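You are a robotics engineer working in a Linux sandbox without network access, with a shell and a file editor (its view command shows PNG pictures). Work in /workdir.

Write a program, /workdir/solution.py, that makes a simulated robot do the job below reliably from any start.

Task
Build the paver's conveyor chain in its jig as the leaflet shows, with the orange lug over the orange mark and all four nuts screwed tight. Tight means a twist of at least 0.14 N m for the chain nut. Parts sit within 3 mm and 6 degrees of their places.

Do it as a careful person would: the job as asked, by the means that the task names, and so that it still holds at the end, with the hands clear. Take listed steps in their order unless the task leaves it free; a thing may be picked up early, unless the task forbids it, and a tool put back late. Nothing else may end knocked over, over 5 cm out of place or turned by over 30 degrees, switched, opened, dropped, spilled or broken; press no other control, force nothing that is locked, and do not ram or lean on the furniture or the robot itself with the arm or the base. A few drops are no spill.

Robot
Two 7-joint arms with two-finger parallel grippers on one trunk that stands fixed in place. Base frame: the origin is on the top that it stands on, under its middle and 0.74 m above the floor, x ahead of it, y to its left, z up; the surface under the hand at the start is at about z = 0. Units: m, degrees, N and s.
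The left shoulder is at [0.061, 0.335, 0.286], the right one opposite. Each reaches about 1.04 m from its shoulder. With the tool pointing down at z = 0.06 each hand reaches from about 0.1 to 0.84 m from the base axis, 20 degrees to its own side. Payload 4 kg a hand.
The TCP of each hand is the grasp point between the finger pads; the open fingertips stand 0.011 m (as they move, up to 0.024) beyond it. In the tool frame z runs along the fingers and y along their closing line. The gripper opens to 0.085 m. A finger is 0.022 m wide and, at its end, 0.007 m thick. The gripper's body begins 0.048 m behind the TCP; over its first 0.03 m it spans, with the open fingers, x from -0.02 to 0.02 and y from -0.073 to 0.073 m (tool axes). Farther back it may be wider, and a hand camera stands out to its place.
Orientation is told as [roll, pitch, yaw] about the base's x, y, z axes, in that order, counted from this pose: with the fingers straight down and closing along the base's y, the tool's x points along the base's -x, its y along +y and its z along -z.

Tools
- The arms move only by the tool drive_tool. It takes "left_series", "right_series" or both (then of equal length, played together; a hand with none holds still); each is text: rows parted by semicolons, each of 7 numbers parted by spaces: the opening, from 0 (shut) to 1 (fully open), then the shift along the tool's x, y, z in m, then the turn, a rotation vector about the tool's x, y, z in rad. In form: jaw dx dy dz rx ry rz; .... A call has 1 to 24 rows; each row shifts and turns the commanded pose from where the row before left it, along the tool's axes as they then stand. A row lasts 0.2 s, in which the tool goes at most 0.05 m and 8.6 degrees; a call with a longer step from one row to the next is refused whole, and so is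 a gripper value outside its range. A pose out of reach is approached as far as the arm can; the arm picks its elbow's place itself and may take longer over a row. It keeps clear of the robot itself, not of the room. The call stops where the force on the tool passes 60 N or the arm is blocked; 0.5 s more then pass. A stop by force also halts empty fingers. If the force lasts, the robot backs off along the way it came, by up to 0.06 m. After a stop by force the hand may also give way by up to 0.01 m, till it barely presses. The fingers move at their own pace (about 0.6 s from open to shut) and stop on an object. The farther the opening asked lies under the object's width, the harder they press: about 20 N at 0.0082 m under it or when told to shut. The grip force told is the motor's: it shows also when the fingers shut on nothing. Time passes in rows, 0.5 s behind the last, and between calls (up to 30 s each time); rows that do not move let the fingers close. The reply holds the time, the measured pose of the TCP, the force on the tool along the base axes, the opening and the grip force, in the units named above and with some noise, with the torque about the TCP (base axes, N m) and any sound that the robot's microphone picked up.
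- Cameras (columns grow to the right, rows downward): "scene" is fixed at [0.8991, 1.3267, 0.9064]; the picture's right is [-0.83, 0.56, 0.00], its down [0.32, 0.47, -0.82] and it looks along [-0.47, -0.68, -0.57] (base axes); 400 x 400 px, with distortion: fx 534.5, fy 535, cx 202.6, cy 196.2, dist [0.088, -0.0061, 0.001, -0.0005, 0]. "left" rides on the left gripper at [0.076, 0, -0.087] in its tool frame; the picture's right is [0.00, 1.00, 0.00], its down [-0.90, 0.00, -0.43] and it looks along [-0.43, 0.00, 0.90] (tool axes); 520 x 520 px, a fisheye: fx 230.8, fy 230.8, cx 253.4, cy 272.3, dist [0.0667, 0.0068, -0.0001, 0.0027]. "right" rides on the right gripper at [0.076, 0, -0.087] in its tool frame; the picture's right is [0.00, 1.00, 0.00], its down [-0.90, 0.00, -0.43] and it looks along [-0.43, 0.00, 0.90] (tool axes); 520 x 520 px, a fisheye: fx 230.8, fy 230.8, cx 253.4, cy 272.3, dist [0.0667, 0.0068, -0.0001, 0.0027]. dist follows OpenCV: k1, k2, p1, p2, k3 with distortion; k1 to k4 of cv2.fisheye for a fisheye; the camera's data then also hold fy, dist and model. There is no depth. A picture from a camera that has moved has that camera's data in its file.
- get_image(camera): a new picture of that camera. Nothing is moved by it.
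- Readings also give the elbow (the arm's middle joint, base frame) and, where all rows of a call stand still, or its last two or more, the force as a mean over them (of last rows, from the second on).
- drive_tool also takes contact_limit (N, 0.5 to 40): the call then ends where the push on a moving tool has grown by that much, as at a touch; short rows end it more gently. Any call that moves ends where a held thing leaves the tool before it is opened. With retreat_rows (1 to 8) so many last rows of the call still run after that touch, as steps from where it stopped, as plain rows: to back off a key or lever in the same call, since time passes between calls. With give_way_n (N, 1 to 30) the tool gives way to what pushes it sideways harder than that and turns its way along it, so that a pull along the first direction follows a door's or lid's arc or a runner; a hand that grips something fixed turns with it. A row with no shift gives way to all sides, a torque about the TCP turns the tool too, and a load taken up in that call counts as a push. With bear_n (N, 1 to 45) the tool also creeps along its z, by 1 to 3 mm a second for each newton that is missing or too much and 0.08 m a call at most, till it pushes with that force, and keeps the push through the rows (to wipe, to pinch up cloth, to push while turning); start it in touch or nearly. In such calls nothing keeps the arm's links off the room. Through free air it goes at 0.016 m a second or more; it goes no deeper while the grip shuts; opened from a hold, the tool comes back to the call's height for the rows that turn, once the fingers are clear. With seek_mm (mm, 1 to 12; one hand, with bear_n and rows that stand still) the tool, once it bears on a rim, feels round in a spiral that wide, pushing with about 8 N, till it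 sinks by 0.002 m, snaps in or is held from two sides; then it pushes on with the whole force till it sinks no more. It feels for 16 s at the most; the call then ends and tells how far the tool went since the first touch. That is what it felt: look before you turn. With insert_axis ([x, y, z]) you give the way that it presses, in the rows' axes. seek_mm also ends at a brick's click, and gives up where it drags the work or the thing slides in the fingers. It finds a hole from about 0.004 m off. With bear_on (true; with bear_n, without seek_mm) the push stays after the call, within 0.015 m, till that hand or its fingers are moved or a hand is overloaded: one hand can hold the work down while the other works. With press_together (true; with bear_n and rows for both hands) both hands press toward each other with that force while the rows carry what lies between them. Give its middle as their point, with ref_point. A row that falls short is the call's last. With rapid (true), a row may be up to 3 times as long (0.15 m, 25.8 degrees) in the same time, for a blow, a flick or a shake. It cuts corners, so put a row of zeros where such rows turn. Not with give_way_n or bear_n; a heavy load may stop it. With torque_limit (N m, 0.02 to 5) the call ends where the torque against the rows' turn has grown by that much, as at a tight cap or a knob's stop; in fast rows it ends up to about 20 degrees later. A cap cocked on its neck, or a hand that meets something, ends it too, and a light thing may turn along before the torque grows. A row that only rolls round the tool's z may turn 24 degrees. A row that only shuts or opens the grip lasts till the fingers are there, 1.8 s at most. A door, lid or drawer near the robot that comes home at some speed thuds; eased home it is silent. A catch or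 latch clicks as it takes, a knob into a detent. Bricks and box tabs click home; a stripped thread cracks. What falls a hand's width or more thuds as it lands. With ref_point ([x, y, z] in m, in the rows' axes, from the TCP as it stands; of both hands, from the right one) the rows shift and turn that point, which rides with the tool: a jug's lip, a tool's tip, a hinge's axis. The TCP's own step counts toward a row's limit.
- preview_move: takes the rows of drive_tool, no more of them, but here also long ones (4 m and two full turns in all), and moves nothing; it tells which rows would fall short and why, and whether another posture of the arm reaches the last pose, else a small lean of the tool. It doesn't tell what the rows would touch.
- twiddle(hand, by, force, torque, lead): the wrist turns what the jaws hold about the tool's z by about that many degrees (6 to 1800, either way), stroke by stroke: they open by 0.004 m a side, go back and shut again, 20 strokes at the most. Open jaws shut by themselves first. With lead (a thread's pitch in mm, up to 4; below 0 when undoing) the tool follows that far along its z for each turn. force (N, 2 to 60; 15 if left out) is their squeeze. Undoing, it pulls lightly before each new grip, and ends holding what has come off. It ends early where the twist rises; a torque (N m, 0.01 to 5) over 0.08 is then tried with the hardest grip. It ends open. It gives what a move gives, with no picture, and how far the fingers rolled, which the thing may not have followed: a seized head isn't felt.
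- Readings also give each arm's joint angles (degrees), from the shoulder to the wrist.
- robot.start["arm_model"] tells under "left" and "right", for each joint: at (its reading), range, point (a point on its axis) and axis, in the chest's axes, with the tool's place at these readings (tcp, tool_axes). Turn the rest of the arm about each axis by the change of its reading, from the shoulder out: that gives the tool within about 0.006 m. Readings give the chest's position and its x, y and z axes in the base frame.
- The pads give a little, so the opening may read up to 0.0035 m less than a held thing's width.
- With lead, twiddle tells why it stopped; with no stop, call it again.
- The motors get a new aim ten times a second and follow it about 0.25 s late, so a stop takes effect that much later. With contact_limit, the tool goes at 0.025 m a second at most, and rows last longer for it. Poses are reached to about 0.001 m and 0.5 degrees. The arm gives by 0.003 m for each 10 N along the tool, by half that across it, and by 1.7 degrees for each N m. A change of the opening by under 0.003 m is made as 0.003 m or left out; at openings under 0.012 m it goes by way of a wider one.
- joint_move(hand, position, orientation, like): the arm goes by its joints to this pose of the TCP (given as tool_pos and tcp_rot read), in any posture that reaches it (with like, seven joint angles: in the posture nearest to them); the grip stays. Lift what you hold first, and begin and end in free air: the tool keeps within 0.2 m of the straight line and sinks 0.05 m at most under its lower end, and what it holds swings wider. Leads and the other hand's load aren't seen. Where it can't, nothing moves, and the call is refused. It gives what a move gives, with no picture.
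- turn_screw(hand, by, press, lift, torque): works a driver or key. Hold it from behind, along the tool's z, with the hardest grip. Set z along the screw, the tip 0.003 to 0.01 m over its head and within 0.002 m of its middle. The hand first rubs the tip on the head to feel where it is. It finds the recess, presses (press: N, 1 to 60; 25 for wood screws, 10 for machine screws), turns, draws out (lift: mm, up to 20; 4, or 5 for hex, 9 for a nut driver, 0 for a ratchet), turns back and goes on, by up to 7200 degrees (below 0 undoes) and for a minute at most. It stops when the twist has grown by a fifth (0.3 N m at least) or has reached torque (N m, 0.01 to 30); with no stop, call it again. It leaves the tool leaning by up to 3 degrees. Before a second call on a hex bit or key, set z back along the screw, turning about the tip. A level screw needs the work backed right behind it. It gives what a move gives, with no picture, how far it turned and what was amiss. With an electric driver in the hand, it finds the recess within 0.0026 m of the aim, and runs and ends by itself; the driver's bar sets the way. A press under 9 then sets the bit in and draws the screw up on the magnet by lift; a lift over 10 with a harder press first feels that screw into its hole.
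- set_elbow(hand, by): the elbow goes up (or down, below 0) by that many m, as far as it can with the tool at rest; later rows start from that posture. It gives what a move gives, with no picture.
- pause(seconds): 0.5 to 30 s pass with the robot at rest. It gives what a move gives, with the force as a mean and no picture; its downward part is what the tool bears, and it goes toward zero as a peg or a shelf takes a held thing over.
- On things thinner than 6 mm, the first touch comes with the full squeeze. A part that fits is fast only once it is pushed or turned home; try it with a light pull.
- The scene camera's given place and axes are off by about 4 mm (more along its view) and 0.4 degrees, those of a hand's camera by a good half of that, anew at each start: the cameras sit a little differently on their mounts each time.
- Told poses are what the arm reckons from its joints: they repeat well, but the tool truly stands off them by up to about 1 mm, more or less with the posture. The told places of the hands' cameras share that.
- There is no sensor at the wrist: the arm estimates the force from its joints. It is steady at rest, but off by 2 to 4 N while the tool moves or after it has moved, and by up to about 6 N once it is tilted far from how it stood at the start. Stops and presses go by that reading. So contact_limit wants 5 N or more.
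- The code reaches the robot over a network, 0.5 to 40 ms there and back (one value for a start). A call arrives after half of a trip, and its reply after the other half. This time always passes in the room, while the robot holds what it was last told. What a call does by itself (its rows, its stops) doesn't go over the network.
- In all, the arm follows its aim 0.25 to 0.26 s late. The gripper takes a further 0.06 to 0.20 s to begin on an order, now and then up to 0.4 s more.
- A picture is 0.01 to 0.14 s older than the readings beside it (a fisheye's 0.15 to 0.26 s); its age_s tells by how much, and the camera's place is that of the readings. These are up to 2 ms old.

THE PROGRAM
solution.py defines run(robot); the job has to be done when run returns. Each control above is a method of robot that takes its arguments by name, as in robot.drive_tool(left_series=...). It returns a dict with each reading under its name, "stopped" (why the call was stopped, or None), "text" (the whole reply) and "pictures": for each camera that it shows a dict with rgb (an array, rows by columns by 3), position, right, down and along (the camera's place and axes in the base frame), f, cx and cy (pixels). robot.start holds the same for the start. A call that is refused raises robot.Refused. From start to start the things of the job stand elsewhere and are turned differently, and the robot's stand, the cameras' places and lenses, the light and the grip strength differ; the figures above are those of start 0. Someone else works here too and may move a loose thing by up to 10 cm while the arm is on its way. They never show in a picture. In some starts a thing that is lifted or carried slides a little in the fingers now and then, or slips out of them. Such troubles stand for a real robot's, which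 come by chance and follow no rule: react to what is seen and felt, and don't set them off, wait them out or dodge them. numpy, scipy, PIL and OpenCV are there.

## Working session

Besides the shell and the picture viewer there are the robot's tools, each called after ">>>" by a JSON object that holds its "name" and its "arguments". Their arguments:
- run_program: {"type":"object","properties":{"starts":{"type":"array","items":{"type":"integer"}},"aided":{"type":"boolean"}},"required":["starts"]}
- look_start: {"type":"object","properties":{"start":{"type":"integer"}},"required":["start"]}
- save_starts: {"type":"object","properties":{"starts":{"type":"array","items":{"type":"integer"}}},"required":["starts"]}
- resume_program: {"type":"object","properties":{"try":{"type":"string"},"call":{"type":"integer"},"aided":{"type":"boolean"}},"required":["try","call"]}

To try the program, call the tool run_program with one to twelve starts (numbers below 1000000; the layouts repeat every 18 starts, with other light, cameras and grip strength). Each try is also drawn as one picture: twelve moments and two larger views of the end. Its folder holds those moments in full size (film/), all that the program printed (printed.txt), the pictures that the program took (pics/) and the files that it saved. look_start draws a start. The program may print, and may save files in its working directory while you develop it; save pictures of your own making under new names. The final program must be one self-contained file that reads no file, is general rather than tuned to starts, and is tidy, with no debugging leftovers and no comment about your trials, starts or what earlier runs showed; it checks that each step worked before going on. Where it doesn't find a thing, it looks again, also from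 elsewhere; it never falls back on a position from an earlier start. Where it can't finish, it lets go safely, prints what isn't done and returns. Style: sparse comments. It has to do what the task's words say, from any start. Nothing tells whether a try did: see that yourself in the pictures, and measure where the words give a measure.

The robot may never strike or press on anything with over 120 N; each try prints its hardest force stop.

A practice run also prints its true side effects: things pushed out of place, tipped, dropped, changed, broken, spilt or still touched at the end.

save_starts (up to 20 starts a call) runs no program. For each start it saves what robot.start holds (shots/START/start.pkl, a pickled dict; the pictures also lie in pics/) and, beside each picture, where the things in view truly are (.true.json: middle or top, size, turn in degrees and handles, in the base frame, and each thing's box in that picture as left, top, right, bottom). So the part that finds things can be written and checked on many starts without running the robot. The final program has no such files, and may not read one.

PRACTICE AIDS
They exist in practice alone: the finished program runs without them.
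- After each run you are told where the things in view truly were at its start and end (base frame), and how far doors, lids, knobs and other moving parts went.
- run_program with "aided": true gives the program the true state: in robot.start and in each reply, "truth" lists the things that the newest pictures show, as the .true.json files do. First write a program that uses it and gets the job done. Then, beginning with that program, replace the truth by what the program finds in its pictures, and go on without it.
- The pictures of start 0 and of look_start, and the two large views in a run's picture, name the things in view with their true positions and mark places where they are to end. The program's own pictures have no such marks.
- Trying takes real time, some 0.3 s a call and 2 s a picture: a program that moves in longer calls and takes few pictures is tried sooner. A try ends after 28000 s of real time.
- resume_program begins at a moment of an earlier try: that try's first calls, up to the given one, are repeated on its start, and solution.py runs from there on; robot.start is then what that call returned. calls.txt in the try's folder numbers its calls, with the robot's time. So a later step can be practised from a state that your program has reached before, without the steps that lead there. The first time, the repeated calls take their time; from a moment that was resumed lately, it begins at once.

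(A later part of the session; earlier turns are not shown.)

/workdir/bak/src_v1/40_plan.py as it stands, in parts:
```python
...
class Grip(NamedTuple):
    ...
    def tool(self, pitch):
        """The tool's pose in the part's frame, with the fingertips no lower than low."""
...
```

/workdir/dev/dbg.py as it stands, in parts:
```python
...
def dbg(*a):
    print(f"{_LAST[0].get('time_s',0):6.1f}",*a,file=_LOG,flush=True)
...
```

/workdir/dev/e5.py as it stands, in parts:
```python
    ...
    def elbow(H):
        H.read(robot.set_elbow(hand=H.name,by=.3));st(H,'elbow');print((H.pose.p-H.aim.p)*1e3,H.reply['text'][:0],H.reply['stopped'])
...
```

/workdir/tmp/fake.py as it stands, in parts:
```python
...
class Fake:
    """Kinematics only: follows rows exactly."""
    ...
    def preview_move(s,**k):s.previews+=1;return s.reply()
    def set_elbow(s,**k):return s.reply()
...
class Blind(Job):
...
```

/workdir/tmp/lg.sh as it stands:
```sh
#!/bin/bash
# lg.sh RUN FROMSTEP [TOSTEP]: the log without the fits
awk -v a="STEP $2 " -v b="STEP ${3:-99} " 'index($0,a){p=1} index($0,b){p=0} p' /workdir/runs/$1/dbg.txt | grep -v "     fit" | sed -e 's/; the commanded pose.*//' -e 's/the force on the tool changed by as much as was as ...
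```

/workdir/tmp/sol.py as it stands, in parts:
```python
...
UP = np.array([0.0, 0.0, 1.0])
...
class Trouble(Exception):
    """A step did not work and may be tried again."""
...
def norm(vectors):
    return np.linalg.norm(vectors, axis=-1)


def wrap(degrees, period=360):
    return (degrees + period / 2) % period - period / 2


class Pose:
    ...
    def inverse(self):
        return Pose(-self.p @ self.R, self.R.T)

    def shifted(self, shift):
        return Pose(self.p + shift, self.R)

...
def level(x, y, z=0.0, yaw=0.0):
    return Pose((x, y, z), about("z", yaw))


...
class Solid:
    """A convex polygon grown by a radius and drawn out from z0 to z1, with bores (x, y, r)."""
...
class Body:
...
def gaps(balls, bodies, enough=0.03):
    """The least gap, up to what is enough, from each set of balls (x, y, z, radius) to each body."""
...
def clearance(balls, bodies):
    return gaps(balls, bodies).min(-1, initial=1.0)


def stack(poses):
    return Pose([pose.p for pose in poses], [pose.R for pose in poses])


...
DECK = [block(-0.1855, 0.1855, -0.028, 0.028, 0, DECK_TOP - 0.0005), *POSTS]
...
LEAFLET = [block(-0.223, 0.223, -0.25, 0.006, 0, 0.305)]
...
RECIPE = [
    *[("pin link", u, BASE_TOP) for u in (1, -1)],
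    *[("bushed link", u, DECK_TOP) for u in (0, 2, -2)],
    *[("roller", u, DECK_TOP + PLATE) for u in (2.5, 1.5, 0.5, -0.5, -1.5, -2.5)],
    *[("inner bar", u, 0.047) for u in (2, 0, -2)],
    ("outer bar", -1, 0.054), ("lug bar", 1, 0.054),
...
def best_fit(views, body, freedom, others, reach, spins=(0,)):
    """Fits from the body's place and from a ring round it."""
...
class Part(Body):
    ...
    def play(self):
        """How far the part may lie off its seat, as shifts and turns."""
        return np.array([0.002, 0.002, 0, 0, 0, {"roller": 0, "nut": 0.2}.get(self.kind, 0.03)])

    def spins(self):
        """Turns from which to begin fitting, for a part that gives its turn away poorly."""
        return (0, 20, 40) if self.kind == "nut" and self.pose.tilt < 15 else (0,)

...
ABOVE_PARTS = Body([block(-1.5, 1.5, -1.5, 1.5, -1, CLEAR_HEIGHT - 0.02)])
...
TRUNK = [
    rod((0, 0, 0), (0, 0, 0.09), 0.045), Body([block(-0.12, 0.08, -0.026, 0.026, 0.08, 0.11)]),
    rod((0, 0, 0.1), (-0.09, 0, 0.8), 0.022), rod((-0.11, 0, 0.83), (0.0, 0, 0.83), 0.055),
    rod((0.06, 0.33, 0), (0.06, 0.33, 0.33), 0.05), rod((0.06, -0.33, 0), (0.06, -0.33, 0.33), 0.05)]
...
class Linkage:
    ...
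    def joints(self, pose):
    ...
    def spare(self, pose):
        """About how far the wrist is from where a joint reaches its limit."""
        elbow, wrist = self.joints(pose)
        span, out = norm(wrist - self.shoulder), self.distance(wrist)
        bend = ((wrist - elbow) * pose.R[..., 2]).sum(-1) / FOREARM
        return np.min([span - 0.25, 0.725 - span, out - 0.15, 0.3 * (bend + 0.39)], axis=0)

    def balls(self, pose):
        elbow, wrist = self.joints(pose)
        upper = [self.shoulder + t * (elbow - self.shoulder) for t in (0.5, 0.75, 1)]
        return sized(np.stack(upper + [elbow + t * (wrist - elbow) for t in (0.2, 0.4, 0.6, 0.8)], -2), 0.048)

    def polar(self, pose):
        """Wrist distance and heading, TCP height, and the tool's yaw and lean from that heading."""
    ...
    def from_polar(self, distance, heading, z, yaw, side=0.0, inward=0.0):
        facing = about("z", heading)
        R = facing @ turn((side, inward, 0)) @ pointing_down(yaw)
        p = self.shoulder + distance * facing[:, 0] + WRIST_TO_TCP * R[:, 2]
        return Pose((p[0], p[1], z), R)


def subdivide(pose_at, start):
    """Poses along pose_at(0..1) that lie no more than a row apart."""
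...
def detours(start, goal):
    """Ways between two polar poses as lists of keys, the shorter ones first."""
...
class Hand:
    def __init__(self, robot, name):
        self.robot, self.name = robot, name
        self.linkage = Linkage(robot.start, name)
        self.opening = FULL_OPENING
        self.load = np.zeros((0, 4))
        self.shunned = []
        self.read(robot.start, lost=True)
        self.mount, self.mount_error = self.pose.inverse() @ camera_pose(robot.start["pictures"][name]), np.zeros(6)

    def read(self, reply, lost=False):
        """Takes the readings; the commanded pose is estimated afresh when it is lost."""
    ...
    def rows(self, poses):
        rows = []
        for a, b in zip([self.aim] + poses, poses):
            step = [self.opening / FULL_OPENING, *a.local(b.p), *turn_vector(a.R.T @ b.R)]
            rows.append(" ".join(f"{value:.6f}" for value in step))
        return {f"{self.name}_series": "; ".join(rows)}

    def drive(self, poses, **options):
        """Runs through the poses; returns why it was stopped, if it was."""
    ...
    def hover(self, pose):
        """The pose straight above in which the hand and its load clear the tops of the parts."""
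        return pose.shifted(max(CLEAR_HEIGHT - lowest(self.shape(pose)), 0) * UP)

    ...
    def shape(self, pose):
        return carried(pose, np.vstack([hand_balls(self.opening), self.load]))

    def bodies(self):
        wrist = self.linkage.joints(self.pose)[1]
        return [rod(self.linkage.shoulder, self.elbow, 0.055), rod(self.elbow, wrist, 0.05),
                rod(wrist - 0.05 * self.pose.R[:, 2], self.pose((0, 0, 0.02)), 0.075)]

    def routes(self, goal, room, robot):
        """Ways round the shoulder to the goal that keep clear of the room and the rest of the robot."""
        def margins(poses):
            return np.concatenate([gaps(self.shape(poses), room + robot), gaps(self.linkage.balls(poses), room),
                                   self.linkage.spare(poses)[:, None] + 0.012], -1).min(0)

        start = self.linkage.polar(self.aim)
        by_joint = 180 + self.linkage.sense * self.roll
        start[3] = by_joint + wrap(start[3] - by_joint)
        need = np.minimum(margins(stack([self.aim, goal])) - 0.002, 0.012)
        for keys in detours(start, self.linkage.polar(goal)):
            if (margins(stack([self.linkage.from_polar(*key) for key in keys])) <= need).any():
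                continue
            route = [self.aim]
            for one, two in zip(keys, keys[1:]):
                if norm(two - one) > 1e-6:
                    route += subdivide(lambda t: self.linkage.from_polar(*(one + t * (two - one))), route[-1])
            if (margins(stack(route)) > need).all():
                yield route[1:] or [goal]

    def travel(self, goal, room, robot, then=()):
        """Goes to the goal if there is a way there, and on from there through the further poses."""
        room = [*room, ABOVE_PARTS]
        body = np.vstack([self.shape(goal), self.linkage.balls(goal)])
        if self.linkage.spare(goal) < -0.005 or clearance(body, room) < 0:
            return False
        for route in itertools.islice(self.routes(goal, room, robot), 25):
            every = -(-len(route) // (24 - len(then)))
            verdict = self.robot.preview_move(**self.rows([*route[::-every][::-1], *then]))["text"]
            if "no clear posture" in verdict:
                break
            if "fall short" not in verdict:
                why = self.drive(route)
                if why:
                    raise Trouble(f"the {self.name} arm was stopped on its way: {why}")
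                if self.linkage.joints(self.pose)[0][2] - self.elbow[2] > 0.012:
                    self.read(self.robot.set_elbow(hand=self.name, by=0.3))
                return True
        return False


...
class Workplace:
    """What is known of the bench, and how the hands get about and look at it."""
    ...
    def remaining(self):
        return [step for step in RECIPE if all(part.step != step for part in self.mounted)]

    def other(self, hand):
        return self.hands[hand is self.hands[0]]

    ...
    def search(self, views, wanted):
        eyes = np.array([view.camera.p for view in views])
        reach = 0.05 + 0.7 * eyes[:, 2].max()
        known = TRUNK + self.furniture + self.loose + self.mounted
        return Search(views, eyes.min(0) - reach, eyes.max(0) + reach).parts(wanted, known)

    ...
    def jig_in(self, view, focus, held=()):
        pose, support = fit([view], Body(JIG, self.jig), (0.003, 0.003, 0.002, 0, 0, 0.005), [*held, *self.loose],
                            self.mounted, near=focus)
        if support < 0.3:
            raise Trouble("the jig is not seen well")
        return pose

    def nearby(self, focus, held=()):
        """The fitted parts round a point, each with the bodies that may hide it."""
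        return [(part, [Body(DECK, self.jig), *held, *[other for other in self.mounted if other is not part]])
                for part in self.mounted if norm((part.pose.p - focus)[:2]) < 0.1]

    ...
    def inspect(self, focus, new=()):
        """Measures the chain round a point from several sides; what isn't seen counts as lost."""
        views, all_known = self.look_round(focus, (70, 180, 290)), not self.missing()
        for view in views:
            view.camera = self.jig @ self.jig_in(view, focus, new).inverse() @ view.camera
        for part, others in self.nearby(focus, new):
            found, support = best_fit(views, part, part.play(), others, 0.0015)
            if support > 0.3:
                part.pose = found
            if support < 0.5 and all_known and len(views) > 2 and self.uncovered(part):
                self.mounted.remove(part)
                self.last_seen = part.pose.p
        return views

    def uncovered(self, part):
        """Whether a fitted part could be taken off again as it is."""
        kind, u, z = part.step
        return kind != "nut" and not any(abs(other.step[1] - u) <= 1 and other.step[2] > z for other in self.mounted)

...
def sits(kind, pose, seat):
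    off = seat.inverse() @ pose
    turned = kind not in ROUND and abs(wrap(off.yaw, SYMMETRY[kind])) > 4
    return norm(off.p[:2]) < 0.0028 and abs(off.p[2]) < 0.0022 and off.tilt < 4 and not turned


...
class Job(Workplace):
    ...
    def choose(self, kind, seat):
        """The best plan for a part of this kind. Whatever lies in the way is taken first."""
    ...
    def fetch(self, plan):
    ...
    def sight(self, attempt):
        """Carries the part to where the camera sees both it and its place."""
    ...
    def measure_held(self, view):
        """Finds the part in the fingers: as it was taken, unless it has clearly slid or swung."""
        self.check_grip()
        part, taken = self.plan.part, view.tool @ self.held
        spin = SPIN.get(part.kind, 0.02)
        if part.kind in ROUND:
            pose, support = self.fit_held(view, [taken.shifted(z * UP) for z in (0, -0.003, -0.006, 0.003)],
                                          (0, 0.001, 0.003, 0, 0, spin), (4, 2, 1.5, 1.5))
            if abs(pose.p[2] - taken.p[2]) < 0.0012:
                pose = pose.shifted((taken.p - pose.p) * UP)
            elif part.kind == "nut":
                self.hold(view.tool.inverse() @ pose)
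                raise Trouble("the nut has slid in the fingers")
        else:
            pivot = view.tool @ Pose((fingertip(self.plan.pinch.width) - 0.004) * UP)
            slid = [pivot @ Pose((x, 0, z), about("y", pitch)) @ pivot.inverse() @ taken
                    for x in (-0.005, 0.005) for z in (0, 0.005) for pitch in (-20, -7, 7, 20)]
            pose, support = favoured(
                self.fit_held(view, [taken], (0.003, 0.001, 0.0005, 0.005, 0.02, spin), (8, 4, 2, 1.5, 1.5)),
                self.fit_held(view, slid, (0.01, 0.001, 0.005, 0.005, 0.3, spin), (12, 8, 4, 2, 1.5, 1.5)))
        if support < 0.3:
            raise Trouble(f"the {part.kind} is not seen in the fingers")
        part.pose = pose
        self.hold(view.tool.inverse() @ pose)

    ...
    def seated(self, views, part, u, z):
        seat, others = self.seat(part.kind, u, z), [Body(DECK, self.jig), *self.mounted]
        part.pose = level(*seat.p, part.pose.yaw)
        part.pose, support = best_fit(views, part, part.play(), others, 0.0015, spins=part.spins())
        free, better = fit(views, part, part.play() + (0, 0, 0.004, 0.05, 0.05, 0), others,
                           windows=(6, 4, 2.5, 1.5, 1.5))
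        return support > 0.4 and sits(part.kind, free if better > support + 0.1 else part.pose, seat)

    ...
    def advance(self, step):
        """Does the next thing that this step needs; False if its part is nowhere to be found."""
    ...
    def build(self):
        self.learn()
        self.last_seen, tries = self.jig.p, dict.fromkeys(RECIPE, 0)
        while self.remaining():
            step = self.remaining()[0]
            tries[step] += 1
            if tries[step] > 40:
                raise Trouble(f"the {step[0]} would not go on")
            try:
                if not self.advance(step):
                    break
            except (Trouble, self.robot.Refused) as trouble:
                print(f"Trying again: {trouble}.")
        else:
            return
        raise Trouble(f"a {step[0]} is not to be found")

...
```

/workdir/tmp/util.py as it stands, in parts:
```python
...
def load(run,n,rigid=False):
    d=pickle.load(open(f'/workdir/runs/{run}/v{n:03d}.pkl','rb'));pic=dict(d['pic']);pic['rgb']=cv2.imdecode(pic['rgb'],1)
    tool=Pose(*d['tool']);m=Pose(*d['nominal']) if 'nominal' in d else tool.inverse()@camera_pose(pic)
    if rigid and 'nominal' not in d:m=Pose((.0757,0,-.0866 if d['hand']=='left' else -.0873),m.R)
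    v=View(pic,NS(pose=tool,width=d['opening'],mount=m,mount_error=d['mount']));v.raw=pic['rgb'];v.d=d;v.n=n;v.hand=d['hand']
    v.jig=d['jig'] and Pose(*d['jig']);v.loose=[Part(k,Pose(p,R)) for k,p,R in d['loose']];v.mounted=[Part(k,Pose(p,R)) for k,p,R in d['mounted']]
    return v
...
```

```bash
cd /workdir && python - <<'P'
def sub(path, old, new):
    s=open(path).read()
    assert s.count(old)==1,(path,old[:60],s.count(old))
    open(path,'w').write(s.replace(old,new))
J='src/50_job.py'
sub(J,'''(0, -0.003, -0.006, 0.003)],''','''(0, -0.003, -0.006, 0.002)],''')
sub(J,'''            if abs(pose.p[2] - taken.p[2]) < 0.0012:
                pose = pose.shifted((taken.p - pose.p) * UP)
''','''            sunk, sight = taken.p[2] - pose.p[2], view.camera.p - pose.p
            if sunk < 0.002:
                pose = pose.shifted(sunk * sight / sight[2])
''')
P
cat src/[0-9]*.py > tmp/sol.py; cd tmp; cat > ins3.py <<'P'
from util import *
import re,glob,collections
for run in sorted(sum((glob.glob(f'/workdir/runs/{b}*') for b in sys.argv[1:]),[])):
    run=run.split('/')[-1];L=open(f'/workdir/runs/{run}/dbg.txt').read().split('\n')
    for i,l in enumerate(L):
        if 'STEP' in l:step=int(re.search(r'STEP (\d+)',l)[1])
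        if (l.endswith(' inspect') or 'HUNT' in l) and step>15 and '58' not in run:
            ns=[]
            for m in L[i+1:i+14]:
                g=re.search(r'look (\d+)',m)
                if g:ns.append(int(g[1]))
                if ' fit ' in m or 'stray' in m:break
            if len(ns)<2:continue
            vs=[load(run,n) for n in ns];v=vs[-1];w=Workplace.__new__(Workplace);w.jig,w.loose,w.mounted=v.jig,v.loose,v.mounted
            focus=v.tool.p
            if not w.nearby(focus):continue
            try:
                for x in vs:x.camera=w.jig@w.jig_in(x,focus).inverse()@x.camera
            except Trouble:continue
            out=[]
            for k in range(16,20):
                seat=w.seat(*RECIPE[k]);part=w.mounted[k] if k<len(w.mounted) else Part('nut',seat)
                if norm((seat.p-focus)[:2])>.11:continue
                others=[Body(DECK,w.jig)]+[o for o in w.mounted if o is not part]
                out.append(('on' if k<len(w.mounted) else 'cur' if k==len(w.mounted) else 'EMPTY',round(best_fit(vs,part,part.play(),others,.0015,part.spins())[1],2)))
            print(run[-2:],l.split()[1],out)
P
python ins3.py 016 018 019
```

```text
45 inspect [('on', 0.56), ('cur', 0.34), ('EMPTY', 0.32)]
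45 inspect [('on', 0.56), ('cur', 0.32), ('EMPTY', 0.37)]
45 HUNT [('on', 0.62), ('on', 0.59), ('on', 0.56)]
45 HUNT [('on', 0.65), ('on', 0.74)]
45 HUNT [('on', 0.61), ('on', 0.73), ('cur', 0.53)]
47 HUNT [('cur', 0.38), ('EMPTY', 0.45)]
47 HUNT [('on', 0.61), ('cur', 0.4), ('EMPTY', 0.46)]
48 HUNT [('on', 0.57), ('cur', 0.48), ('EMPTY', 0.5)]
49 HUNT []
49 HUNT [('on', 0.5), ('cur', 0.36)]
53 HUNT [('cur', 0.29)]
55 inspect [('on', 0.86), ('cur', 0.35), ('EMPTY', 0.43)]
68 HUNT [('on', 0.86), ('on', 0.87), ('cur', 0.41)]
68 inspect [('on', 0.9), ('cur', 0.9)]
70 HUNT [('on', 0.89), ('on', 0.91), ('on', 0.94)]
75 inspect [('on', 0.85), ('cur', 0.83), ('EMPTY', 0.44)]
```

```bash
cd /workdir/tmp; cat > ss.py <<'P'
import re,glob,sys,collections,numpy as np
S=collections.defaultdict(list)
for d in sorted(glob.glob(f'/workdir/runs/{sys.argv[1]}_*')):
    L=open(d+'/dbg.txt').read().split('\n')
    for i,l in enumerate(L[:-2]):
        g=re.search(r'fit best (\d) ([a-z ]+) \[.* ([\d.]+)$',l)
        if g and re.search(r'  fit '+g[2]+r' \[',L[i+1]) and ('STEP' in L[i+2] or 'DOUBT' in L[i+2] or 'inspect' in L[i+2]):S[g[2],int(g[1])].append((float(g[3]),d[-2:],'D' if 'DOUBT' in L[i+2] else ''))
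for k in S:print(k,len(S[k]),'median',np.median([s[0] for s in S[k]]),sorted(S[k])[:6],[s for s in S[k] if s[2]])
P
python ss.py 019; cd ..; for r in 67 68 71 72 74; do echo == $r; grep -E "TROUBLE|PUT DOWN|HUNT|stray|NO WAY|preview|STAGING|DRAG" runs/019_start$r/dbg.txt | grep -v slid | sed 's/  */ /g' | cut -c1-150 | uniq -f1 | head -24; done
```

```text
('pin link', 3) 24 median 0.72 [(0.57, '75', ''), (0.6, '75', ''), (0.62, '66', ''), (0.65, '67', ''), (0.65, '69', ''), (0.67, '64', '')] []
('bushed link', 3) 36 median 0.89 [(0.82, '75', ''), (0.85, '73', ''), (0.85, '74', ''), (0.85, '75', ''), (0.86, '67', ''), (0.86, '68', '')] []
('roller', 1) 70 median 0.89 [(0.74, '67', ''), (0.76, '75', ''), (0.78, '74', ''), (0.79, '66', ''), (0.8, '66', ''), (0.8, '73', '')] []
('inner bar', 1) 36 median 0.895 [(0.87, '69', ''), (0.88, '64', ''), (0.88, '66', ''), (0.88, '66', ''), (0.88, '67', ''), (0.88, '68', '')] []
('outer bar', 1) 12 median 0.685 [(0.63, '68', ''), (0.64, '65', ''), (0.65, '70', ''), (0.66, '64', ''), (0.66, '74', ''), (0.68, '75', '')] []
('lug bar', 1) 12 median 0.75 [(0.7, '75', ''), (0.71, '66', ''), (0.72, '68', ''), (0.72, '69', ''), (0.73, '67', ''), (0.75, '64', '')] []
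('nut', 1) 37 median 0.91 [(0.81, '68', 'D'), (0.81, '74', ''), (0.83, '69', ''), (0.83, '75', ''), (0.84, '75', 'D'), (0.85, '64', '')] [(0.81, '68', 'D'), (0.84, '75', 'D')]
('nut', 3) 1 median 0.84 [(0.84, '75', '')] []
== 67
 429.6 NO WAY left [0.23 0.16 0.12] [ 0.26 -56.11 0.12 116. 0.16 0.08]
 429.6 NO WAY left [0.29 0.13 0.12] [ 0.32 -51.37 0.12 111.26 0.16 0.06]
 429.6 NO WAY left [0.21 0.14 0.12] [ 0.27 -61.89 0.12 121.79 0.15 0.09]
 429.6 NO WAY left [0.28 0.1 0.12] [ 0.34 -54.71 0.12 114.61 0.16 0.07]
 429.6 NO WAY left [0.19 0.13 0.12] [ 0.27 -66.63 0.12 126.53 0.14 0.1 ]
 429.6 NO WAY left [0.28 0.08 0.12] [ 0.35 -56.98 0.12 116.87 0.15 0.08]
 429.6 NO WAY left [0.24 0.1 0.12] [ 0.31 -61.14 0.12 121.04 0.15 0.09]
 429.6 TROUBLE in mount : there is no way to the jig
 429.6 NO WAY left [0.17 0.02 0.12] [ 0.38 -69.51 0.12 189.51 -0.03 0.17]
 429.6 preview left hand would fall short: row 8, 9, 10, 11, 12, 13, 14, 15, 16, 17 (row 8: the arm would meet the robot's body; short by 0.091 m and 
 429.6 NO WAY left [ 0.18 -0.08 0.12] [ 0.48 -72.09 0.12 192.09 -0.04 0.17]
 429.6 NO WAY left [ 0.22 -0.04 0.12] [ 0.46 -65.35 0.12 185.35 -0.02 0.17]
 429.6 NO WAY left [ 0.28 -0.01 0.12] [ 0.46 -57.42 0.12 177.42 0.01 0.17]
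 429.6 preview left hand would fall short: row 4, 5, 6, 7, 8, 9, 10, 11, 12, 13, 14, 15 (row 4: the arm would meet the robot's body; short by 0.05 m a
 429.6 preview left hand would fall short: row 2, 3, 4, 5, 6, 7, 8, 9, 10, 11, 12, 13, 14, 15, 16, 17 (row 2: the arm would meet the robot's body; sho
 429.6 NO WAY left [ 0.27 -0.08 0.12] [ 0.51 -63.03 0.12 183.03 -0.01 0.17]
 429.6 preview left hand would fall short: row 3, 9, 10, 11, 12, 13, 14, 15, 16, 17, 18 (row 3: the arm would meet the robot's body; short by 0.013 m 
 429.6 NO WAY left [ 0.21 -0.14 0.12] [ 0.54 -71.09 0.12 191.1 -0.03 0.17]
 479.0 PUT DOWN nut [612.42 521.21 0. ]
 479.0 HUNT roller [-49.8 143.8 30.1]
 479.0 NO WAY left [0.18 0.67 0.3 ] [ 0.36 70. 0.3 150. 0. -0. ]
 479.0 NO WAY left [0.28 0.72 0.25] [ 0.45 60. 0.25 180. 0. -0. ]
 479.0 NO WAY left [0.18 0.76 0.25] [ 0.45 75. 0.25 90. 0. -0. ]
 479.0 preview right hand would fall short: row 21, 22, 23 (row 21: the arm would meet the other arm; short by 0.02 m and 2.0 degrees; no clear postur
== 68
 99.2 TROUBLE in fetch : the pin link has moved
 245.3 plan left [183.78 436.01 0. ] tilt 0 cost 4.9 pitch 40 pinch 0 STAGING
 266.8 PUT DOWN bushed link [349.4 456.42 0. ]
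 342.8 TROUBLE in travel : the left arm was stopped on its way: stopped in row 5 (left hand): the held thing left the tool; the commanded pose is now 
 343.9 HUNT roller [363.2 104.2 119.5]
 357.7 stray roller [363.2 104.2 119.5] [57, 58, 59] (array([374.51, 34.5 , 15.93]), 'tilt 90', 'score 1.04')
 457.6 plan left [374.61 35.45 15.93] tilt 90 cost 5.6 pitch 70 pinch 0 STAGING
 488.0 PUT DOWN roller [320.92 31.65 0. ]
 543.5 TROUBLE in fetch : lifting the inner bar was stopped (stopped in row 3 (left hand): the held thing left the tool; the commanded pose is now the
 544.6 HUNT inner bar [231.3 286.3 117.6]
 556.5 stray inner bar [231.3 286.3 117.6] [85, 86, 87] (array([230.71, 284.64, 13. ]), 'tilt 0', 'score 1.07')
 610.9 TROUBLE in mount : the inner bar may not have gone home
 610.9 HUNT inner bar [262.1 126.2 117. ]
 624.3 stray inner bar [262.1 126.2 117. ] [93, 94, 95] (array([253.91, 133.72, 49.27]), 'tilt 18', 'score 0.94')
 624.3 plan right [253.91 133.72 49.27] tilt 18 cost 3.9 pitch 0 pinch 0 STAGING
 655.9 PUT DOWN inner bar [321.66 2.51 0. ]
 664.7 TROUBLE in fetch : lifting the inner bar was stopped (stopped in row 3 (right hand): the held thing left the tool; the commanded pose is now th
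 665.8 HUNT inner bar [322.3 2.4 114.8]
 678.1 stray inner bar [322.3 2.4 114.8] [98, 99, 100] (array([322.92, 1.45, -0. ]), 'tilt 0', 'score 1.23')
 724.6 plan right [ 44.07 100.79 13. ] tilt 0 cost 5.1 pitch 0 pinch 2 STAGING
 745.7 PUT DOWN lug bar [193.24 -67.2 0. ]
1373.1 TROUBLE in travel : the left arm was stopped on its way: stopped in row 5 (left hand): the held thing left the tool; the commanded pose is now 
1374.2 HUNT nut [389.7 168.3 116.8]
1387.5 stray nut [389.7 168.3 116.8] [125, 126, 127] (array([463.13, 197.21, 0. ]), 'tilt 0', 'score 1.09')
== 71
 97.4 TROUBLE in fetch : the pin link has moved
 530.1 TROUBLE in mount : the outer bar may not have gone home
 530.1 HUNT outer bar [305.4 171.6 82.1]
 543.5 stray outer bar [305.4 171.6 82.1] [85, 86, 87] (array([306.06, 171.48, 52.09]), 'tilt 1', 'score 1.07')
 567.2 plan right [ 43.74 100.63 13. ] tilt 0 cost 5.1 pitch 0 pinch 2 STAGING
 587.3 PUT DOWN lug bar [165.59 -66.98 0. ]
== 72
 389.6 TROUBLE in fetch : the roller is not in the fingers
 392.0 HUNT roller [128.8 1.3 27.8]
 402.9 stray roller [128.8 1.3 27.8] [66, 67, 68] (array([ 80.38, -51.72, -0. ]), 'tilt 0', 'score 1.03')
 563.6 plan right [ 43.79 101.08 13. ] tilt 0 cost 5.1 pitch 0 pinch 2 STAGING
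 584.2 PUT DOWN lug bar [207.69 -52.49 0. ]
 612.1 plan left [365.41 328.88 -0. ] tilt 0 cost 4.9 pitch 0 pinch 1 STAGING
 634.9 PUT DOWN nut [350.11 372.05 0. ]
1211.5 plan left [256.77 379.35 -0. ] tilt 0 cost 4.2 pitch 20 pinch 0 STAGING
1236.0 PUT DOWN nut [322.53 428.83 0. ]
== 74
 246.0 TROUBLE in fetch : the bushed link is not in the fingers
 248.2 HUNT bushed link [235.5 431.8 26.7]
 260.2 stray bushed link [235.5 431.8 26.7] [44, 45, 46] (array([252.25, 496.01, -0. ]), 'tilt 0', 'score 1.13')
 553.9 plan right [ 44.88 101.24 13. ] tilt 0 cost 5.1 pitch 0 pinch 2 STAGING
 574.6 PUT DOWN lug bar [194.59 -66.27 0. ]
 633.5 PUT DOWN nut [380.4 511.55 0. ]
1211.8 plan left [289.02 277.24 0. ] tilt 0 cost 5.4 pitch 10 pinch 1 STAGING
1234.9 PUT DOWN nut [352.31 370.54 0. ]
```

```bash
cd /workdir/tmp; W=210 ./lg.sh 019_start67 10 11 | sed 's/  */ /g' | awk '/NO WAY/{n++; if(n>3 && n%6)next} /preview/{m++; if(m>4 && m%5)next} {print}' | head -70; grep -n "preview" ../runs/019_start67/dbg.txt | wc -l; grep -m1 "learnt" ../runs/019_start67/dbg.txt
```

```text
 404.5 STEP 10 roller -2.5 0.022 call 324
 404.5 plan left [-47.05 147.23 0. ] tilt 0 cost 0.8 pitch 10 pinch 0 
 422.1 look 69 left [-47.7 145.4 113.2] w 45.6 call 330
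 426.6 drive 5 z 30.0 miss [-0.21 -0.28 0.12] [-0.09 0.05 0. ] F [ 0.5 2. -0.3] w 45.6 
 427.7 jaws 0 w 31.9 43.0 F [ 0.1 1.8 -0.3]
 428.4 look 70 left [-49.6 143.7 30. ] w 31.9 call 334
 428.4 taken [-0.16 0.49 -0.01] [ 0. -0.1 -0. ]
 429.6 drive 3 z 120.0 miss [ 0.02 -0.04 0.18] [-0.07 0.04 0. ] F [ 1. 0.7 -2.2] w 31.9 
 429.6 NO WAY left [0.23 0.16 0.12] [ 0.26 -56.11 0.12 116. 0.16 0.08]
 429.6 NO WAY left [0.29 0.13 0.12] [ 0.32 -51.37 0.12 111.26 0.16 0.06]
 429.6 NO WAY left [0.21 0.14 0.12] [ 0.27 -61.89 0.12 121.79 0.15 0.09]
 429.6 NO WAY left [0.28 0.08 0.12] [ 0.35 -56.98 0.12 116.87 0.15 0.08]
 429.6 TROUBLE in mount : there is no way to the jig
 429.6 preview left hand would fall short: row 8, 9, 10, 11, 12, 13, 14, 15, 16, 17 (row 8: the arm would meet the robot's body; short by 0.091 m and 18.0 degrees; a
 429.6 preview left hand would fall short: row 4, 5, 6, 7, 8, 9, 10, 11, 12, 13, 14, 15 (row 4: the arm would meet the robot's body; short by 0.05 m and 13.0 degrees
 429.6 preview left hand would fall short: row 2, 3, 4, 5, 6, 7, 8, 9, 10, 11, 12, 13, 14, 15, 16, 17 (row 2: the arm would meet the robot's body; short by 0.006 m a
 429.6 NO WAY left [ 0.27 -0.08 0.12] [ 0.51 -63.03 0.12 183.03 -0.01 0.17]
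 429.6 preview left hand would fall short: row 3, 9, 10, 11, 12, 13, 14, 15, 16, 17, 18 (row 3: the arm would meet the robot's body; short by 0.013 m and 8.0 degrees
 477.0 drive 6 z 29.5 miss [-0.28 -0.04 0.58] [-0.07 0.04 0. ] F [1. 2.4 0.6] w 31.9 
 477.9 jaws 0.046 w 46.0 0.0 F [1.1 2.3 0.2]
 479.0 drive 3 z 112.7 miss [-0.36 -0.04 0.1 ] [-0.23 0.14 0. ] F [-0.3 0.5 -1.1] w 46.0 
 479.0 PUT DOWN nut [612.42 521.21 0. ]
 479.0 HUNT roller [-49.8 143.8 30.1]
 479.0 preview right hand would fall short: row 21, 22, 23 (row 21: the arm would meet the other arm; short by 0.02 m and 2.0 degrees; no clear posture reaches the l
 479.0 NO WAY left [0.18 0.67 0.3 ] [ 0.36 70. 0.3 150. 0. -0. ]
 479.0 NO WAY left [0.18 0.76 0.25] [ 0.45 75. 0.25 90. 0. -0. ]
 526.4 look 71 right [ 62.5 30.8 219.7] w 85.1 call 349
 526.4 NO WAY left [0.28 0.72 0.25] [ 0.45 60. 0.25 180. 0. -0. ]
 526.4 NO WAY right [-0.01 0.11 0.17] [ 0.44 99.68 0.17 180. 0. -0. ]
 558.2 look 72 right [ 20.9 73.2 200.2] w 84.7 call 355
 558.2 NO WAY left [0.18 0.76 0.25] [ 0.45 75. 0.25 90. 0. -0. ]
 558.2 preview right hand would fall short: row 2, 3, 4, 5, 6, 7, 8, 9, 10, 11, 12, 13, 15 (row 2: the arm would meet the other arm; short by 0.021 m and 7.0 degrees
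 558.2 NO WAY left [0.18 0.67 0.3 ] [ 0.36 70. 0.3 150. 0. -0. ]
 577.1 look 73 right [ 20.6 73.4 200.3] w 85.1 call 361
 577.1 stray roller [-49.8 143.8 30.1] [71, 72, 73] (array([-48.3 , 145.82, -0. ]), 'tilt 0', 'score 1.04')
 577.1 plan right [-48.3 145.82 -0. ] tilt 0 cost 1.0 pitch 10 pinch 0 
 577.1 NO WAY right [-0.05 0.15 0.11] [ 0.48 96.3 0.11 265.87 0.17 -0.01]
 577.1 TROUBLE in fetch : there is no way to the roller
 577.1 plan left [-48.3 145.82 -0. ] tilt 0 cost 1.3 pitch 10 pinch 0 
 590.5 drive 2 z 112.7 miss [ 0.12 -0.09 -0.1 ] [-0.07 0.07 -0.07] F [ 2.4 0.8 -0.7] w 46.0 
 591.2 look 74 left [-49.7 144.2 112.6] w 46.0 call 368
 595.6 drive 5 z 30.0 miss [ 0.28 -0.04 0.02] [ 0. -0. 0.04] F [1.2 0.9 0.3] w 46.0 
 597.2 jaws 0 w 31.9 42.6 F [1. 1.1 0.4]
 598.0 look 75 left [-50.5 144.1 30.1] w 31.9 call 372
 598.0 taken [ 0.05 0.67 -0.12] [-0. 0. -0.04]
 599.2 drive 3 z 120.1 miss [-0.06 -0.13 0.3 ] [ 0. -0. 0.03] F [ 0.7 1.2 -2.2] w 31.9 
 614.0 look 76 left [208.3 149. 119.2] w 31.9 call 379
 614.0 held [ 0.05 0.43 -0.12] [-0. 0. -0.04]
 615.2 drive 2 z 120.0 miss [ 0.32 0.28 -1.27] [ 0.2 -0. 0.12] F [ 1.7 1.6 -1.2] w 31.9 
 619.3 drive 9 z 52.0 miss [-0.08 0.18 0.2 ] [ 0.1 -0. 0.02] F [-0.5 -0.7 1.4] w 31.9 
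 620.2 jaws 0.046 w 45.6 0.1 F [1.8 0.9 0.5]
 621.4 drive 3 z 112.7 miss [-0.07 0.46 -0.5 ] [-0.11 0. 0.12] F [-0.6 1.1 -0.7] w 45.6 
 622.1 look 77 left [238.5 102.9 111.7] w 45.6 call 385
12
  82.5  learnt; missing {} leaflet True
```

```bash
cd /workdir && python - <<'P'
def sub(path, old, new):
    s=open(path).read()
    assert s.count(old)==1,(path,old[:60],s.count(old))
    open(path,'w').write(s.replace(old,new))
A='src/30_arm.py';J='src/50_job.py'
s=open(A).read()
a=s.index('    def routes(self')
s=s[:a]+'''    def routes(self, goal, room, robot):
        """Clear ways round the shoulder to the goal, as keys and as poses; the last ones back out first."""
        def margins(poses):
            return np.concatenate([gaps(self.shape(poses), room + robot), gaps(self.linkage.balls(poses), room),
                                   self.linkage.spare(poses)[:, None] + 0.012], -1).min(0)

        def follow(keys, route):
            if (margins(stack([self.linkage.from_polar(*key) for key in keys])) <= need).any():
                return None
            for one, two in zip(keys, keys[1:]):
                if norm(two - one) > 1e-6:
                    route = route + subdivide(lambda t: self.linkage.from_polar(*(one + t * (two - one))), route[-1])
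            return route if (margins(stack(route)) > need).all() else None

        start = self.linkage.polar(self.aim)
        by_joint = 180 + self.linkage.sense * self.roll
        start[3] = by_joint + wrap(start[3] - by_joint)
        need = np.minimum(margins(stack([self.aim, goal])) - 0.002, 0.012)
        for lead in [start], [start, *self.trail[-2::-1]]:
            back = follow(lead, [self.aim])
            ways = ((keys, follow(keys, back)) for keys in (detours(lead[-1], self.linkage.polar(goal)) if back else ()))
            yield from itertools.islice(((keys, route[1:] or [goal]) for keys, route in ways if route), 15)
            need = np.minimum(need, 0.006)

    def travel(self, goal, room, robot, then=()):
        """Goes to the goal if there is a way there, and on from there through the further poses."""
        room = [*room, ABOVE_PARTS]
        body = np.vstack([self.shape(goal), self.linkage.balls(goal)])
        if self.linkage.spare(goal) < -0.005 or clearance(body, room) < 0:
            return False
        for keys, route in self.routes(goal, room, robot):
            every = -(-len(route) // (24 - len(then)))
            verdict = self.robot.preview_move(**self.rows([*route[::-every][::-1], *then]))["text"]
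            if "no clear posture" in verdict:
                break
            if "fall short" not in verdict:
                if abs(keys[-1][1] - keys[0][1]) > 15:
                    self.trail = keys
                why = self.drive(route)
                if why:
                    raise Trouble(f"the {self.name} arm was stopped on its way: {why}")
                if self.linkage.joints(self.pose)[0][2] - self.elbow[2] > 0.012:
                    self.read(self.robot.set_elbow(hand=self.name, by=0.3))
                return True
        return False
'''
open(A,'w').write(s)
sub(A,"        self.shunned = []\n","        self.shunned, self.trail = [], []\n")
P
cat src/[0-9]*.py > tmp/sol.py; cd tmp; cat > pk.py <<'P'
from fake import *
S=pickle.load(open('/workdir/runs/019_start67/states.pkl','rb'))[10]
def mk():
    st=pickle.load(open('/workdir/shots/13/start.pkl','rb'));st.update(S['start']);j=Blind(Fake(st));j.log=[]
    B=lambda l:[Body([Solid(*x) for x in b],Pose(*p)) for b,p in l]
    j.jig=Pose(*S['jig']);j.furniture=B(S['furniture']);j.rack=B(S['rack']);j.leaflet=Body(LEAFLET,Pose(*S['leaflet']))
    j.loose=[Part(k,Pose(p,R)) for k,p,R in S['loose']];j.mounted=[Part(k,Pose(p,R)) for k,p,R in S['mounted']]
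    for p,s in zip(j.mounted,S['steps']):p.step=s
    j.busy=[h for h in j.hands if h.name in S['busy']];j.last_seen=j.jig.p
    for h in j.hands:
        f=j.robot.hands[h.name];h.aim=h.pose=f.pose=Pose(*S['hands'][h.name][1]);h.roll=f.roll=(h.linkage.polar(h.pose)[3]-180)*h.linkage.sense;h.elbow=h.linkage.joints(h.pose)[0]
    return j
t0=Hand.travel
def tr(s,g,*a):
    t=time.time();r0=s.robot.t;r=t0(s,g,*a)
    if V:print(s.name,r,g.p,f'cpu {time.time()-t:.1f} sim {s.robot.t-r0:.0f}',np.array(s.trail)[:,:4].round(2).tolist() if r and len(s.trail) else '')
    return r
Hand.travel=tr
V=1;j=mk();j.advance(RECIPE[10]);V=0
rng=np.random.default_rng(1)
for k in range(14):
    j=mk();p=[p for p in j.loose if p.kind=='roller'][0];p.pose=level(rng.uniform(-.1,.02),rng.uniform(.11,.2));t=time.time();out=[]
    for _ in range(6):
        try:j.advance(RECIPE[10])
        except Trouble as e:out.append(str(e))
        if RECIPE[10] not in j.remaining():out.append('OK');break
    print(p.pose.p,out,j.log,f'cpu {time.time()-t:.0f} sim {j.robot.t:.0f}',flush=True)
P
OMP_NUM_THREADS=1 python pk.py 2>&1 | cut -c1-330
```

```text
left True [-0.05  0.15  0.11] cpu 3.9 sim 13 [[0.29, -38.76, 0.11, 263.86], [0.29, -38.76, 0.33, 263.86], [0.27, -102.45, 0.32, 42.76], [0.27, -120.26, 0.27, 180.26], [0.27, -120.26, 0.11, 180.26]]
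left True [0.23 0.16 0.12] cpu 2.2 sim 8 [[0.27, -120.26, 0.12, 180.26], [0.27, -120.26, 0.24, 180.26], [0.27, -120.26, 0.3, 63.04], [0.26, -56.3, 0.23, 116.19], [0.26, -56.3, 0.12, 116.19]]
[0.22 0.16 0.09] ['OK'] ['rL0.9'] cpu 5 sim 24
[0.22 0.16 0.09] ['OK'] ['rL0.9'] cpu 4 sim 23
[0.28 0.1  0.09] ['OK'] ['rL0.7'] cpu 19 sim 22
[0.24 0.05 0.09] ['OK'] ['rR1.2'] cpu 0 sim 19
[0.23 0.16 0.09] ['OK'] ['rL1.0'] cpu 7 sim 24
[0.24 0.05 0.09] ['OK'] ['rR1.2'] cpu 0 sim 19
[0.22 0.16 0.09] ['OK'] ['rL0.9'] cpu 7 sim 26
[0.28 0.08 0.09] ['OK'] ['rL0.7'] cpu 28 sim 23
[0.23 0.16 0.09] ['OK'] ['rL0.7'] cpu 4 sim 22
[0.23 0.16 0.09] ['OK'] ['rL0.7'] cpu 4 sim 21
[0.24 0.05 0.09] ['OK'] ['rR1.4'] cpu 0 sim 19
[0.22 0.16 0.09] ['OK'] ['rL1.0'] cpu 4 sim 23
[0.23 0.05 0.09] ['OK'] ['rR1.1'] cpu 0 sim 20
[0.23 0.05 0.09] ['there is no way to the jig', 'OK'] ['rL0.8', 'rR0.9'] cpu 56 sim 47
```

```bash
cd /workdir/tmp; sed -i 's/^V=1;j=mk.*$/V=0/; s/^    j=mk();p=\(.*\)t=time.time();out=\[\]$/    j=mk();p=\1t=time.time();out=[];V=1\n    if k<13:continue/' pk.py; OMP_NUM_THREADS=1 python pk.py 2>&1 | cut -c1-260 | head -14
```

```text
left True [-0.04  0.13  0.11] cpu 10.4 sim 12 [[0.29, -38.76, 0.11, 263.86], [0.29, -38.76, 0.39, 263.86], [0.29, -63.91, 0.48, 231.49], [0.27, -95.19, 0.27, 56.94], [0.27, -119.82, 0.22, 164.82], [0.27, -119.82, 0.11, 164.82]]
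left False [0.23 0.16 0.12] cpu 4.5 sim 0 
left False [0.28 0.13 0.12] cpu 4.3 sim 0 
left False [0.21 0.14 0.12] cpu 4.1 sim 0 
left False [0.28 0.1  0.12] cpu 4.8 sim 0 
left False [0.19 0.13 0.12] cpu 4.1 sim 0 
left False [0.28 0.08 0.12] cpu 4.5 sim 0 
left False [0.24 0.1  0.12] cpu 4.1 sim 0 
left False [0.24 0.1  0.12] cpu 4.1 sim 0 
left False [0.17 0.02 0.12] cpu 3.8 sim 0 
left True [ 0.18 -0.08  0.12] cpu 3.3 sim 10 [[0.27, -119.82, 0.12, 164.82], [0.27, -119.82, 0.15, 164.82], [0.48, -137.21, 0.18, 50.07], [0.48, -83.2, 0.24, 77.12], [0.48, -72.12, 0.24, 192.12], [0.48, -72.12, 0.12, 192.12]]
left True [0.18 0.67 0.3 ] cpu 0.1 sim 5 [[0.48, -72.12, 0.11, 192.12], [0.36, 70.0, 0.3, 150.0]]
right True [ 0.18 -0.08  0.11] cpu 0.1 sim 3 [[0.26, -10.02, 0.5, 300.02], [0.26, -10.02, 0.5, 300.02], [0.27, 35.44, 0.32, 236.76], [0.28, 64.56, 0.14, 175.44], [0.28, 64.56, 0.11, 175.44]]
right True [0.23 0.05 0.12] cpu 0.1 sim 1 [[0.26, -10.02, 0.5, 300.02], [0.26, -10.02, 0.5, 300.02], [0.27, 35.44, 0.32, 236.76], [0.28, 64.56, 0.14, 175.44], [0.28, 64.56, 0.11, 175.44]]
```

```bash
cd /workdir/tmp; cat > pk2.py <<'P'
exec(open('pk.py').read().split('V=0')[0].replace('Hand.travel=tr',''))
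rng=np.random.default_rng(1)
for k in range(14):q=level(rng.uniform(-.1,.02),rng.uniform(.11,.2))
j=mk();p=[p for p in j.loose if p.kind=='roller'][0];p.pose=q
plan=j.choose('roller',j.seat(*RECIPE[10]));j.fetch(plan);h=plan.hand
room=j.room()+[ABOVE_PARTS];robot=TRUNK+j.other(h).bodies()
keys=[h.linkage.polar(h.aim),*h.trail[-2::-1]];print(np.array(keys).round(2))
for a,b in zip(keys,keys[1:]):
    P=stack([h.linkage.from_polar(*(a+t*(b-a))) for t in np.linspace(0,1,20)])
    g=gaps(h.shape(P),room+robot).min(0);g2=gaps(h.linkage.balls(P),room).min(0);print(g.min()*1e3,g.argmin()-len(room),g2.min()*1e3,h.linkage.spare(P).min()*1e3)
g=plan.target@plan.tool;print(h.linkage.polar(h.hover(g)),h.linkage.spare(h.hover(g)))
P
python pk2.py
```

```text
[[   0.27 -119.82    0.12  164.82    0.05    0.17]
 [   0.27 -119.82    0.22  164.82    0.05    0.17]
 [   0.27  -95.19    0.27   56.94    0.      0.12]
 [   0.29  -63.91    0.48  231.49    0.      0.  ]
 [   0.29  -38.76    0.39  263.86   -0.     -0.  ]
 [   0.29  -38.76    0.11  263.86   -0.     -0.  ]]
19.999813621635624 -1 30.0 54.06016641602562
7.94317086797134 2 30.0 108.81619726707315
17.65218361969842 2 30.0 34.98031053452402
30.0 -24 30.0 34.98031053452414
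5.98747513437862 -10 30.0 67.52284033910433
[  0.31 -61.31   0.12 121.2    0.15   0.09] 0.09063644954528488
```

```bash
cd /workdir && python - <<'P'
def sub(path, old, new):
    s=open(path).read()
    assert s.count(old)==1,(path,old[:60],s.count(old))
    open(path,'w').write(s.replace(old,new))
A='src/30_arm.py';J='src/50_job.py'
sub(A,'''        for lead in [start], [start, *self.trail[-2::-1]]:
            back = follow(lead, [self.aim])
            ways = ((keys, follow(keys, back)) for keys in (detours(lead[-1], self.linkage.polar(goal)) if back else ()))
            yield from itertools.islice(((keys, route[1:] or [goal]) for keys, route in ways if route), 15)
            need = np.minimum(need, 0.006)
''','''        retreat = [key + (0, 0, max(start[2] + 0.02 - key[2], 0), 0, 0, 0) for key in self.trail[-2::-1]]
        for lead in [start], [start, *retreat]:
            back = follow(lead, [self.aim])
            if back:
                ways = ((keys, follow(keys, back)) for keys in detours(lead[-1], self.linkage.polar(goal)))
                yield from itertools.islice(((keys, route[1:] or [goal]) for keys, route in ways if route), 15)
            need = np.minimum(need, 0.006)
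''')
sub(J,'''            found, support = best_fit(views, part, part.play(), others, 0.0015)
            if support > 0.3:''','''            found, support = best_fit(views, part, part.play(), others, 0.0015, part.spins())
            if support > 0.3:''')
sub(J,'''        kind, u, z = part.step
        return kind != "nut" and not any(''','''        _, u, z = part.step
        return not any(''')
sub(J,"return support > 0.4 and sits(","return support > (0.5 if \"link\" in part.kind else 0.55) and sits(")
sub(J,'''                if not self.advance(step):
                    break
''','''                if not self.advance(step):
                    break
                if not self.remaining():
                    self.inspect(self.jig.p)
''')
P
cat src/[0-9]*.py > tmp/sol.py; cd tmp; sed -i 's/;V=1$//; /if k<13:continue/d' pk.py; OMP_NUM_THREADS=1 python pk.py 2>&1 | cut -c1-160; python ss.py 018; python ss.py 016
```

```text
[0.22 0.16 0.09] ['OK'] ['rL0.9'] cpu 5 sim 24
[0.22 0.16 0.09] ['OK'] ['rL0.9'] cpu 4 sim 23
[0.23 0.16 0.09] ['OK'] ['rL0.7'] cpu 8 sim 30
[0.24 0.05 0.09] ['OK'] ['rR1.2'] cpu 0 sim 19
[0.23 0.16 0.09] ['OK'] ['rL1.0'] cpu 6 sim 24
[0.24 0.05 0.09] ['OK'] ['rR1.2'] cpu 0 sim 19
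[0.22 0.16 0.09] ['OK'] ['rL0.9'] cpu 6 sim 26
[0.23 0.16 0.09] ['OK'] ['rL0.7'] cpu 8 sim 31
[0.23 0.16 0.09] ['OK'] ['rL0.7'] cpu 4 sim 22
[0.23 0.16 0.09] ['OK'] ['rL0.7'] cpu 4 sim 21
[0.24 0.05 0.09] ['OK'] ['rR1.4'] cpu 0 sim 19
[0.22 0.16 0.09] ['OK'] ['rL1.0'] cpu 4 sim 23
[0.23 0.05 0.09] ['OK'] ['rR1.1'] cpu 0 sim 20
[0.23 0.16 0.09] ['OK'] ['rL0.8'] cpu 14 sim 38
('pin link', 3) 24 median 0.78 [(0.61, '63', ''), (0.62, '63', ''), (0.66, '58', ''), (0.66, '58', ''), (0.75, '53', ''), (0.75, '55', '')] []
('bushed link', 3) 36 median 0.83 [(0.77, '63', ''), (0.78, '58', ''), (0.78, '63', ''), (0.79, '56', ''), (0.8, '54', ''), (0.81, '55', '')] []
('roller', 1) 72 median 0.88 [(0.42, '63', ''), (0.47, '58', ''), (0.76, '63', ''), (0.76, '63', ''), (0.77, '57', ''), (0.78, '53', '')] []
('inner bar', 1) 37 median 0.91 [(0.22, '63', 'D'), (0.28, '58', 'D'), (0.38, '63', 'D'), (0.46, '58', 'D'), (0.87, '55', ''), (0.88, '53', '')] [(0.46, '58', 'D'), (0.28, '58', 'D'), (0.38, '63', 'D'), (0.22, '63', 'D')]
('outer bar', 1) 29 median 0.63 [(0.52, '58', 'D'), (0.59, '58', 'D'), (0.61, '55', ''), (0.61, '58', 'D'), (0.61, '58', 'D'), (0.61, '58', 'D')] [(0.52, '58', 'D'), (0.64, '58', 'D'), (0.63, '58', 'D'), (0.61, '58', 'D'), (0.63, '58', 'D'), (0.63, '58', 'D'), (0.66, '58', 'D'), (0.61, '58', 'D'), (0.59, '58', 'D'), (0.63, '58', 'D'), (0.62, '58', 'D'), (0.65, '58', 'D'), (0.63, '58', 'D'), (0.63, '58', 'D'), (0.61, '58', 'D'), (0.64, '58', 'D'), (0.66, '58', 'D'), (0.66, '58', 'D'), (0.63, '58', 'D'), (0.63, '58', 'D')]
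('lug bar', 1) 9 median 0.79 [(0.77, '55', ''), (0.77, '57', ''), (0.77, '60', ''), (0.79, '52', ''), (0.79, '56', ''), (0.81, '54', '')] []
('nut', 1) 27 median 0.85 [(0.71, '52', ''), (0.71, '60', ''), (0.79, '55', ''), (0.79, '56', ''), (0.79, '60', ''), (0.81, '52', '')] []
('inner bar', 3) 4 median 0.26 [(0.24, '58', 'D'), (0.26, '63', 'D'), (0.26, '63', 'D'), (0.41, '58', '')] [(0.24, '58', 'D'), (0.26, '63', 'D'), (0.26, '63', 'D')]
('outer bar', 3) 20 median 0.54 [(0.52, '58', 'D'), (0.53, '58', 'D'), (0.53, '58', 'D'), (0.53, '58', 'D'), (0.53, '58', 'D'), (0.53, '58', 'D')] [(0.55, '58', 'D'), (0.52, '58', 'D'), (0.53, '58', 'D'), (0.55, '58', 'D'), (0.53, '58', 'D'), (0.53, '58', 'D'), (0.57, '58', 'D'), (0.56, '58', 'D'), (0.54, '58', 'D'), (0.53, '58', 'D'), (0.54, '58', 'D'), (0.53, '58', 'D'), (0.55, '58', 'D'), (0.57, '58', 'D'), (0.55, '58', 'D'), (0.54, '58', 'D'), (0.56, '58', 'D'), (0.56, '58', 'D'), (0.54, '58', 'D'), (0.53, '58', 'D')]
('pin link', 3) 12 median 0.7 [(0.56, '45', ''), (0.58, '45', ''), (0.63, '49', ''), (0.68, '46', ''), (0.68, '49', ''), (0.7, '46', '')] []
('bushed link', 3) 16 median 0.82 [(0.77, '45', ''), (0.77, '45', ''), (0.79, '47', ''), (0.8, '45', ''), (0.81, '46', ''), (0.81, '47', '')] []
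('roller', 1) 30 median 0.875 [(0.67, '45', ''), (0.69, '45', ''), (0.71, '45', ''), (0.72, '46', ''), (0.79, '49', ''), (0.79, '49', '')] []
('inner bar', 1) 15 median 0.91 [(0.86, '45', ''), (0.86, '46', ''), (0.89, '45', ''), (0.9, '45', ''), (0.9, '47', ''), (0.9, '49', '')] []
('outer bar', 1) 5 median 0.7 [(0.62, '47', ''), (0.68, '46', ''), (0.7, '48', ''), (0.72, '49', ''), (0.78, '45', '')] []
('lug bar', 1) 6 median 0.775 [(0.35, '45', 'D'), (0.73, '49', ''), (0.75, '45', ''), (0.8, '47', ''), (0.81, '46', ''), (0.81, '48', '')] [(0.35, '45', 'D')]
('lug bar', 3) 1 median 0.4 [(0.4, '45', 'D')] [(0.4, '45', 'D')]
```

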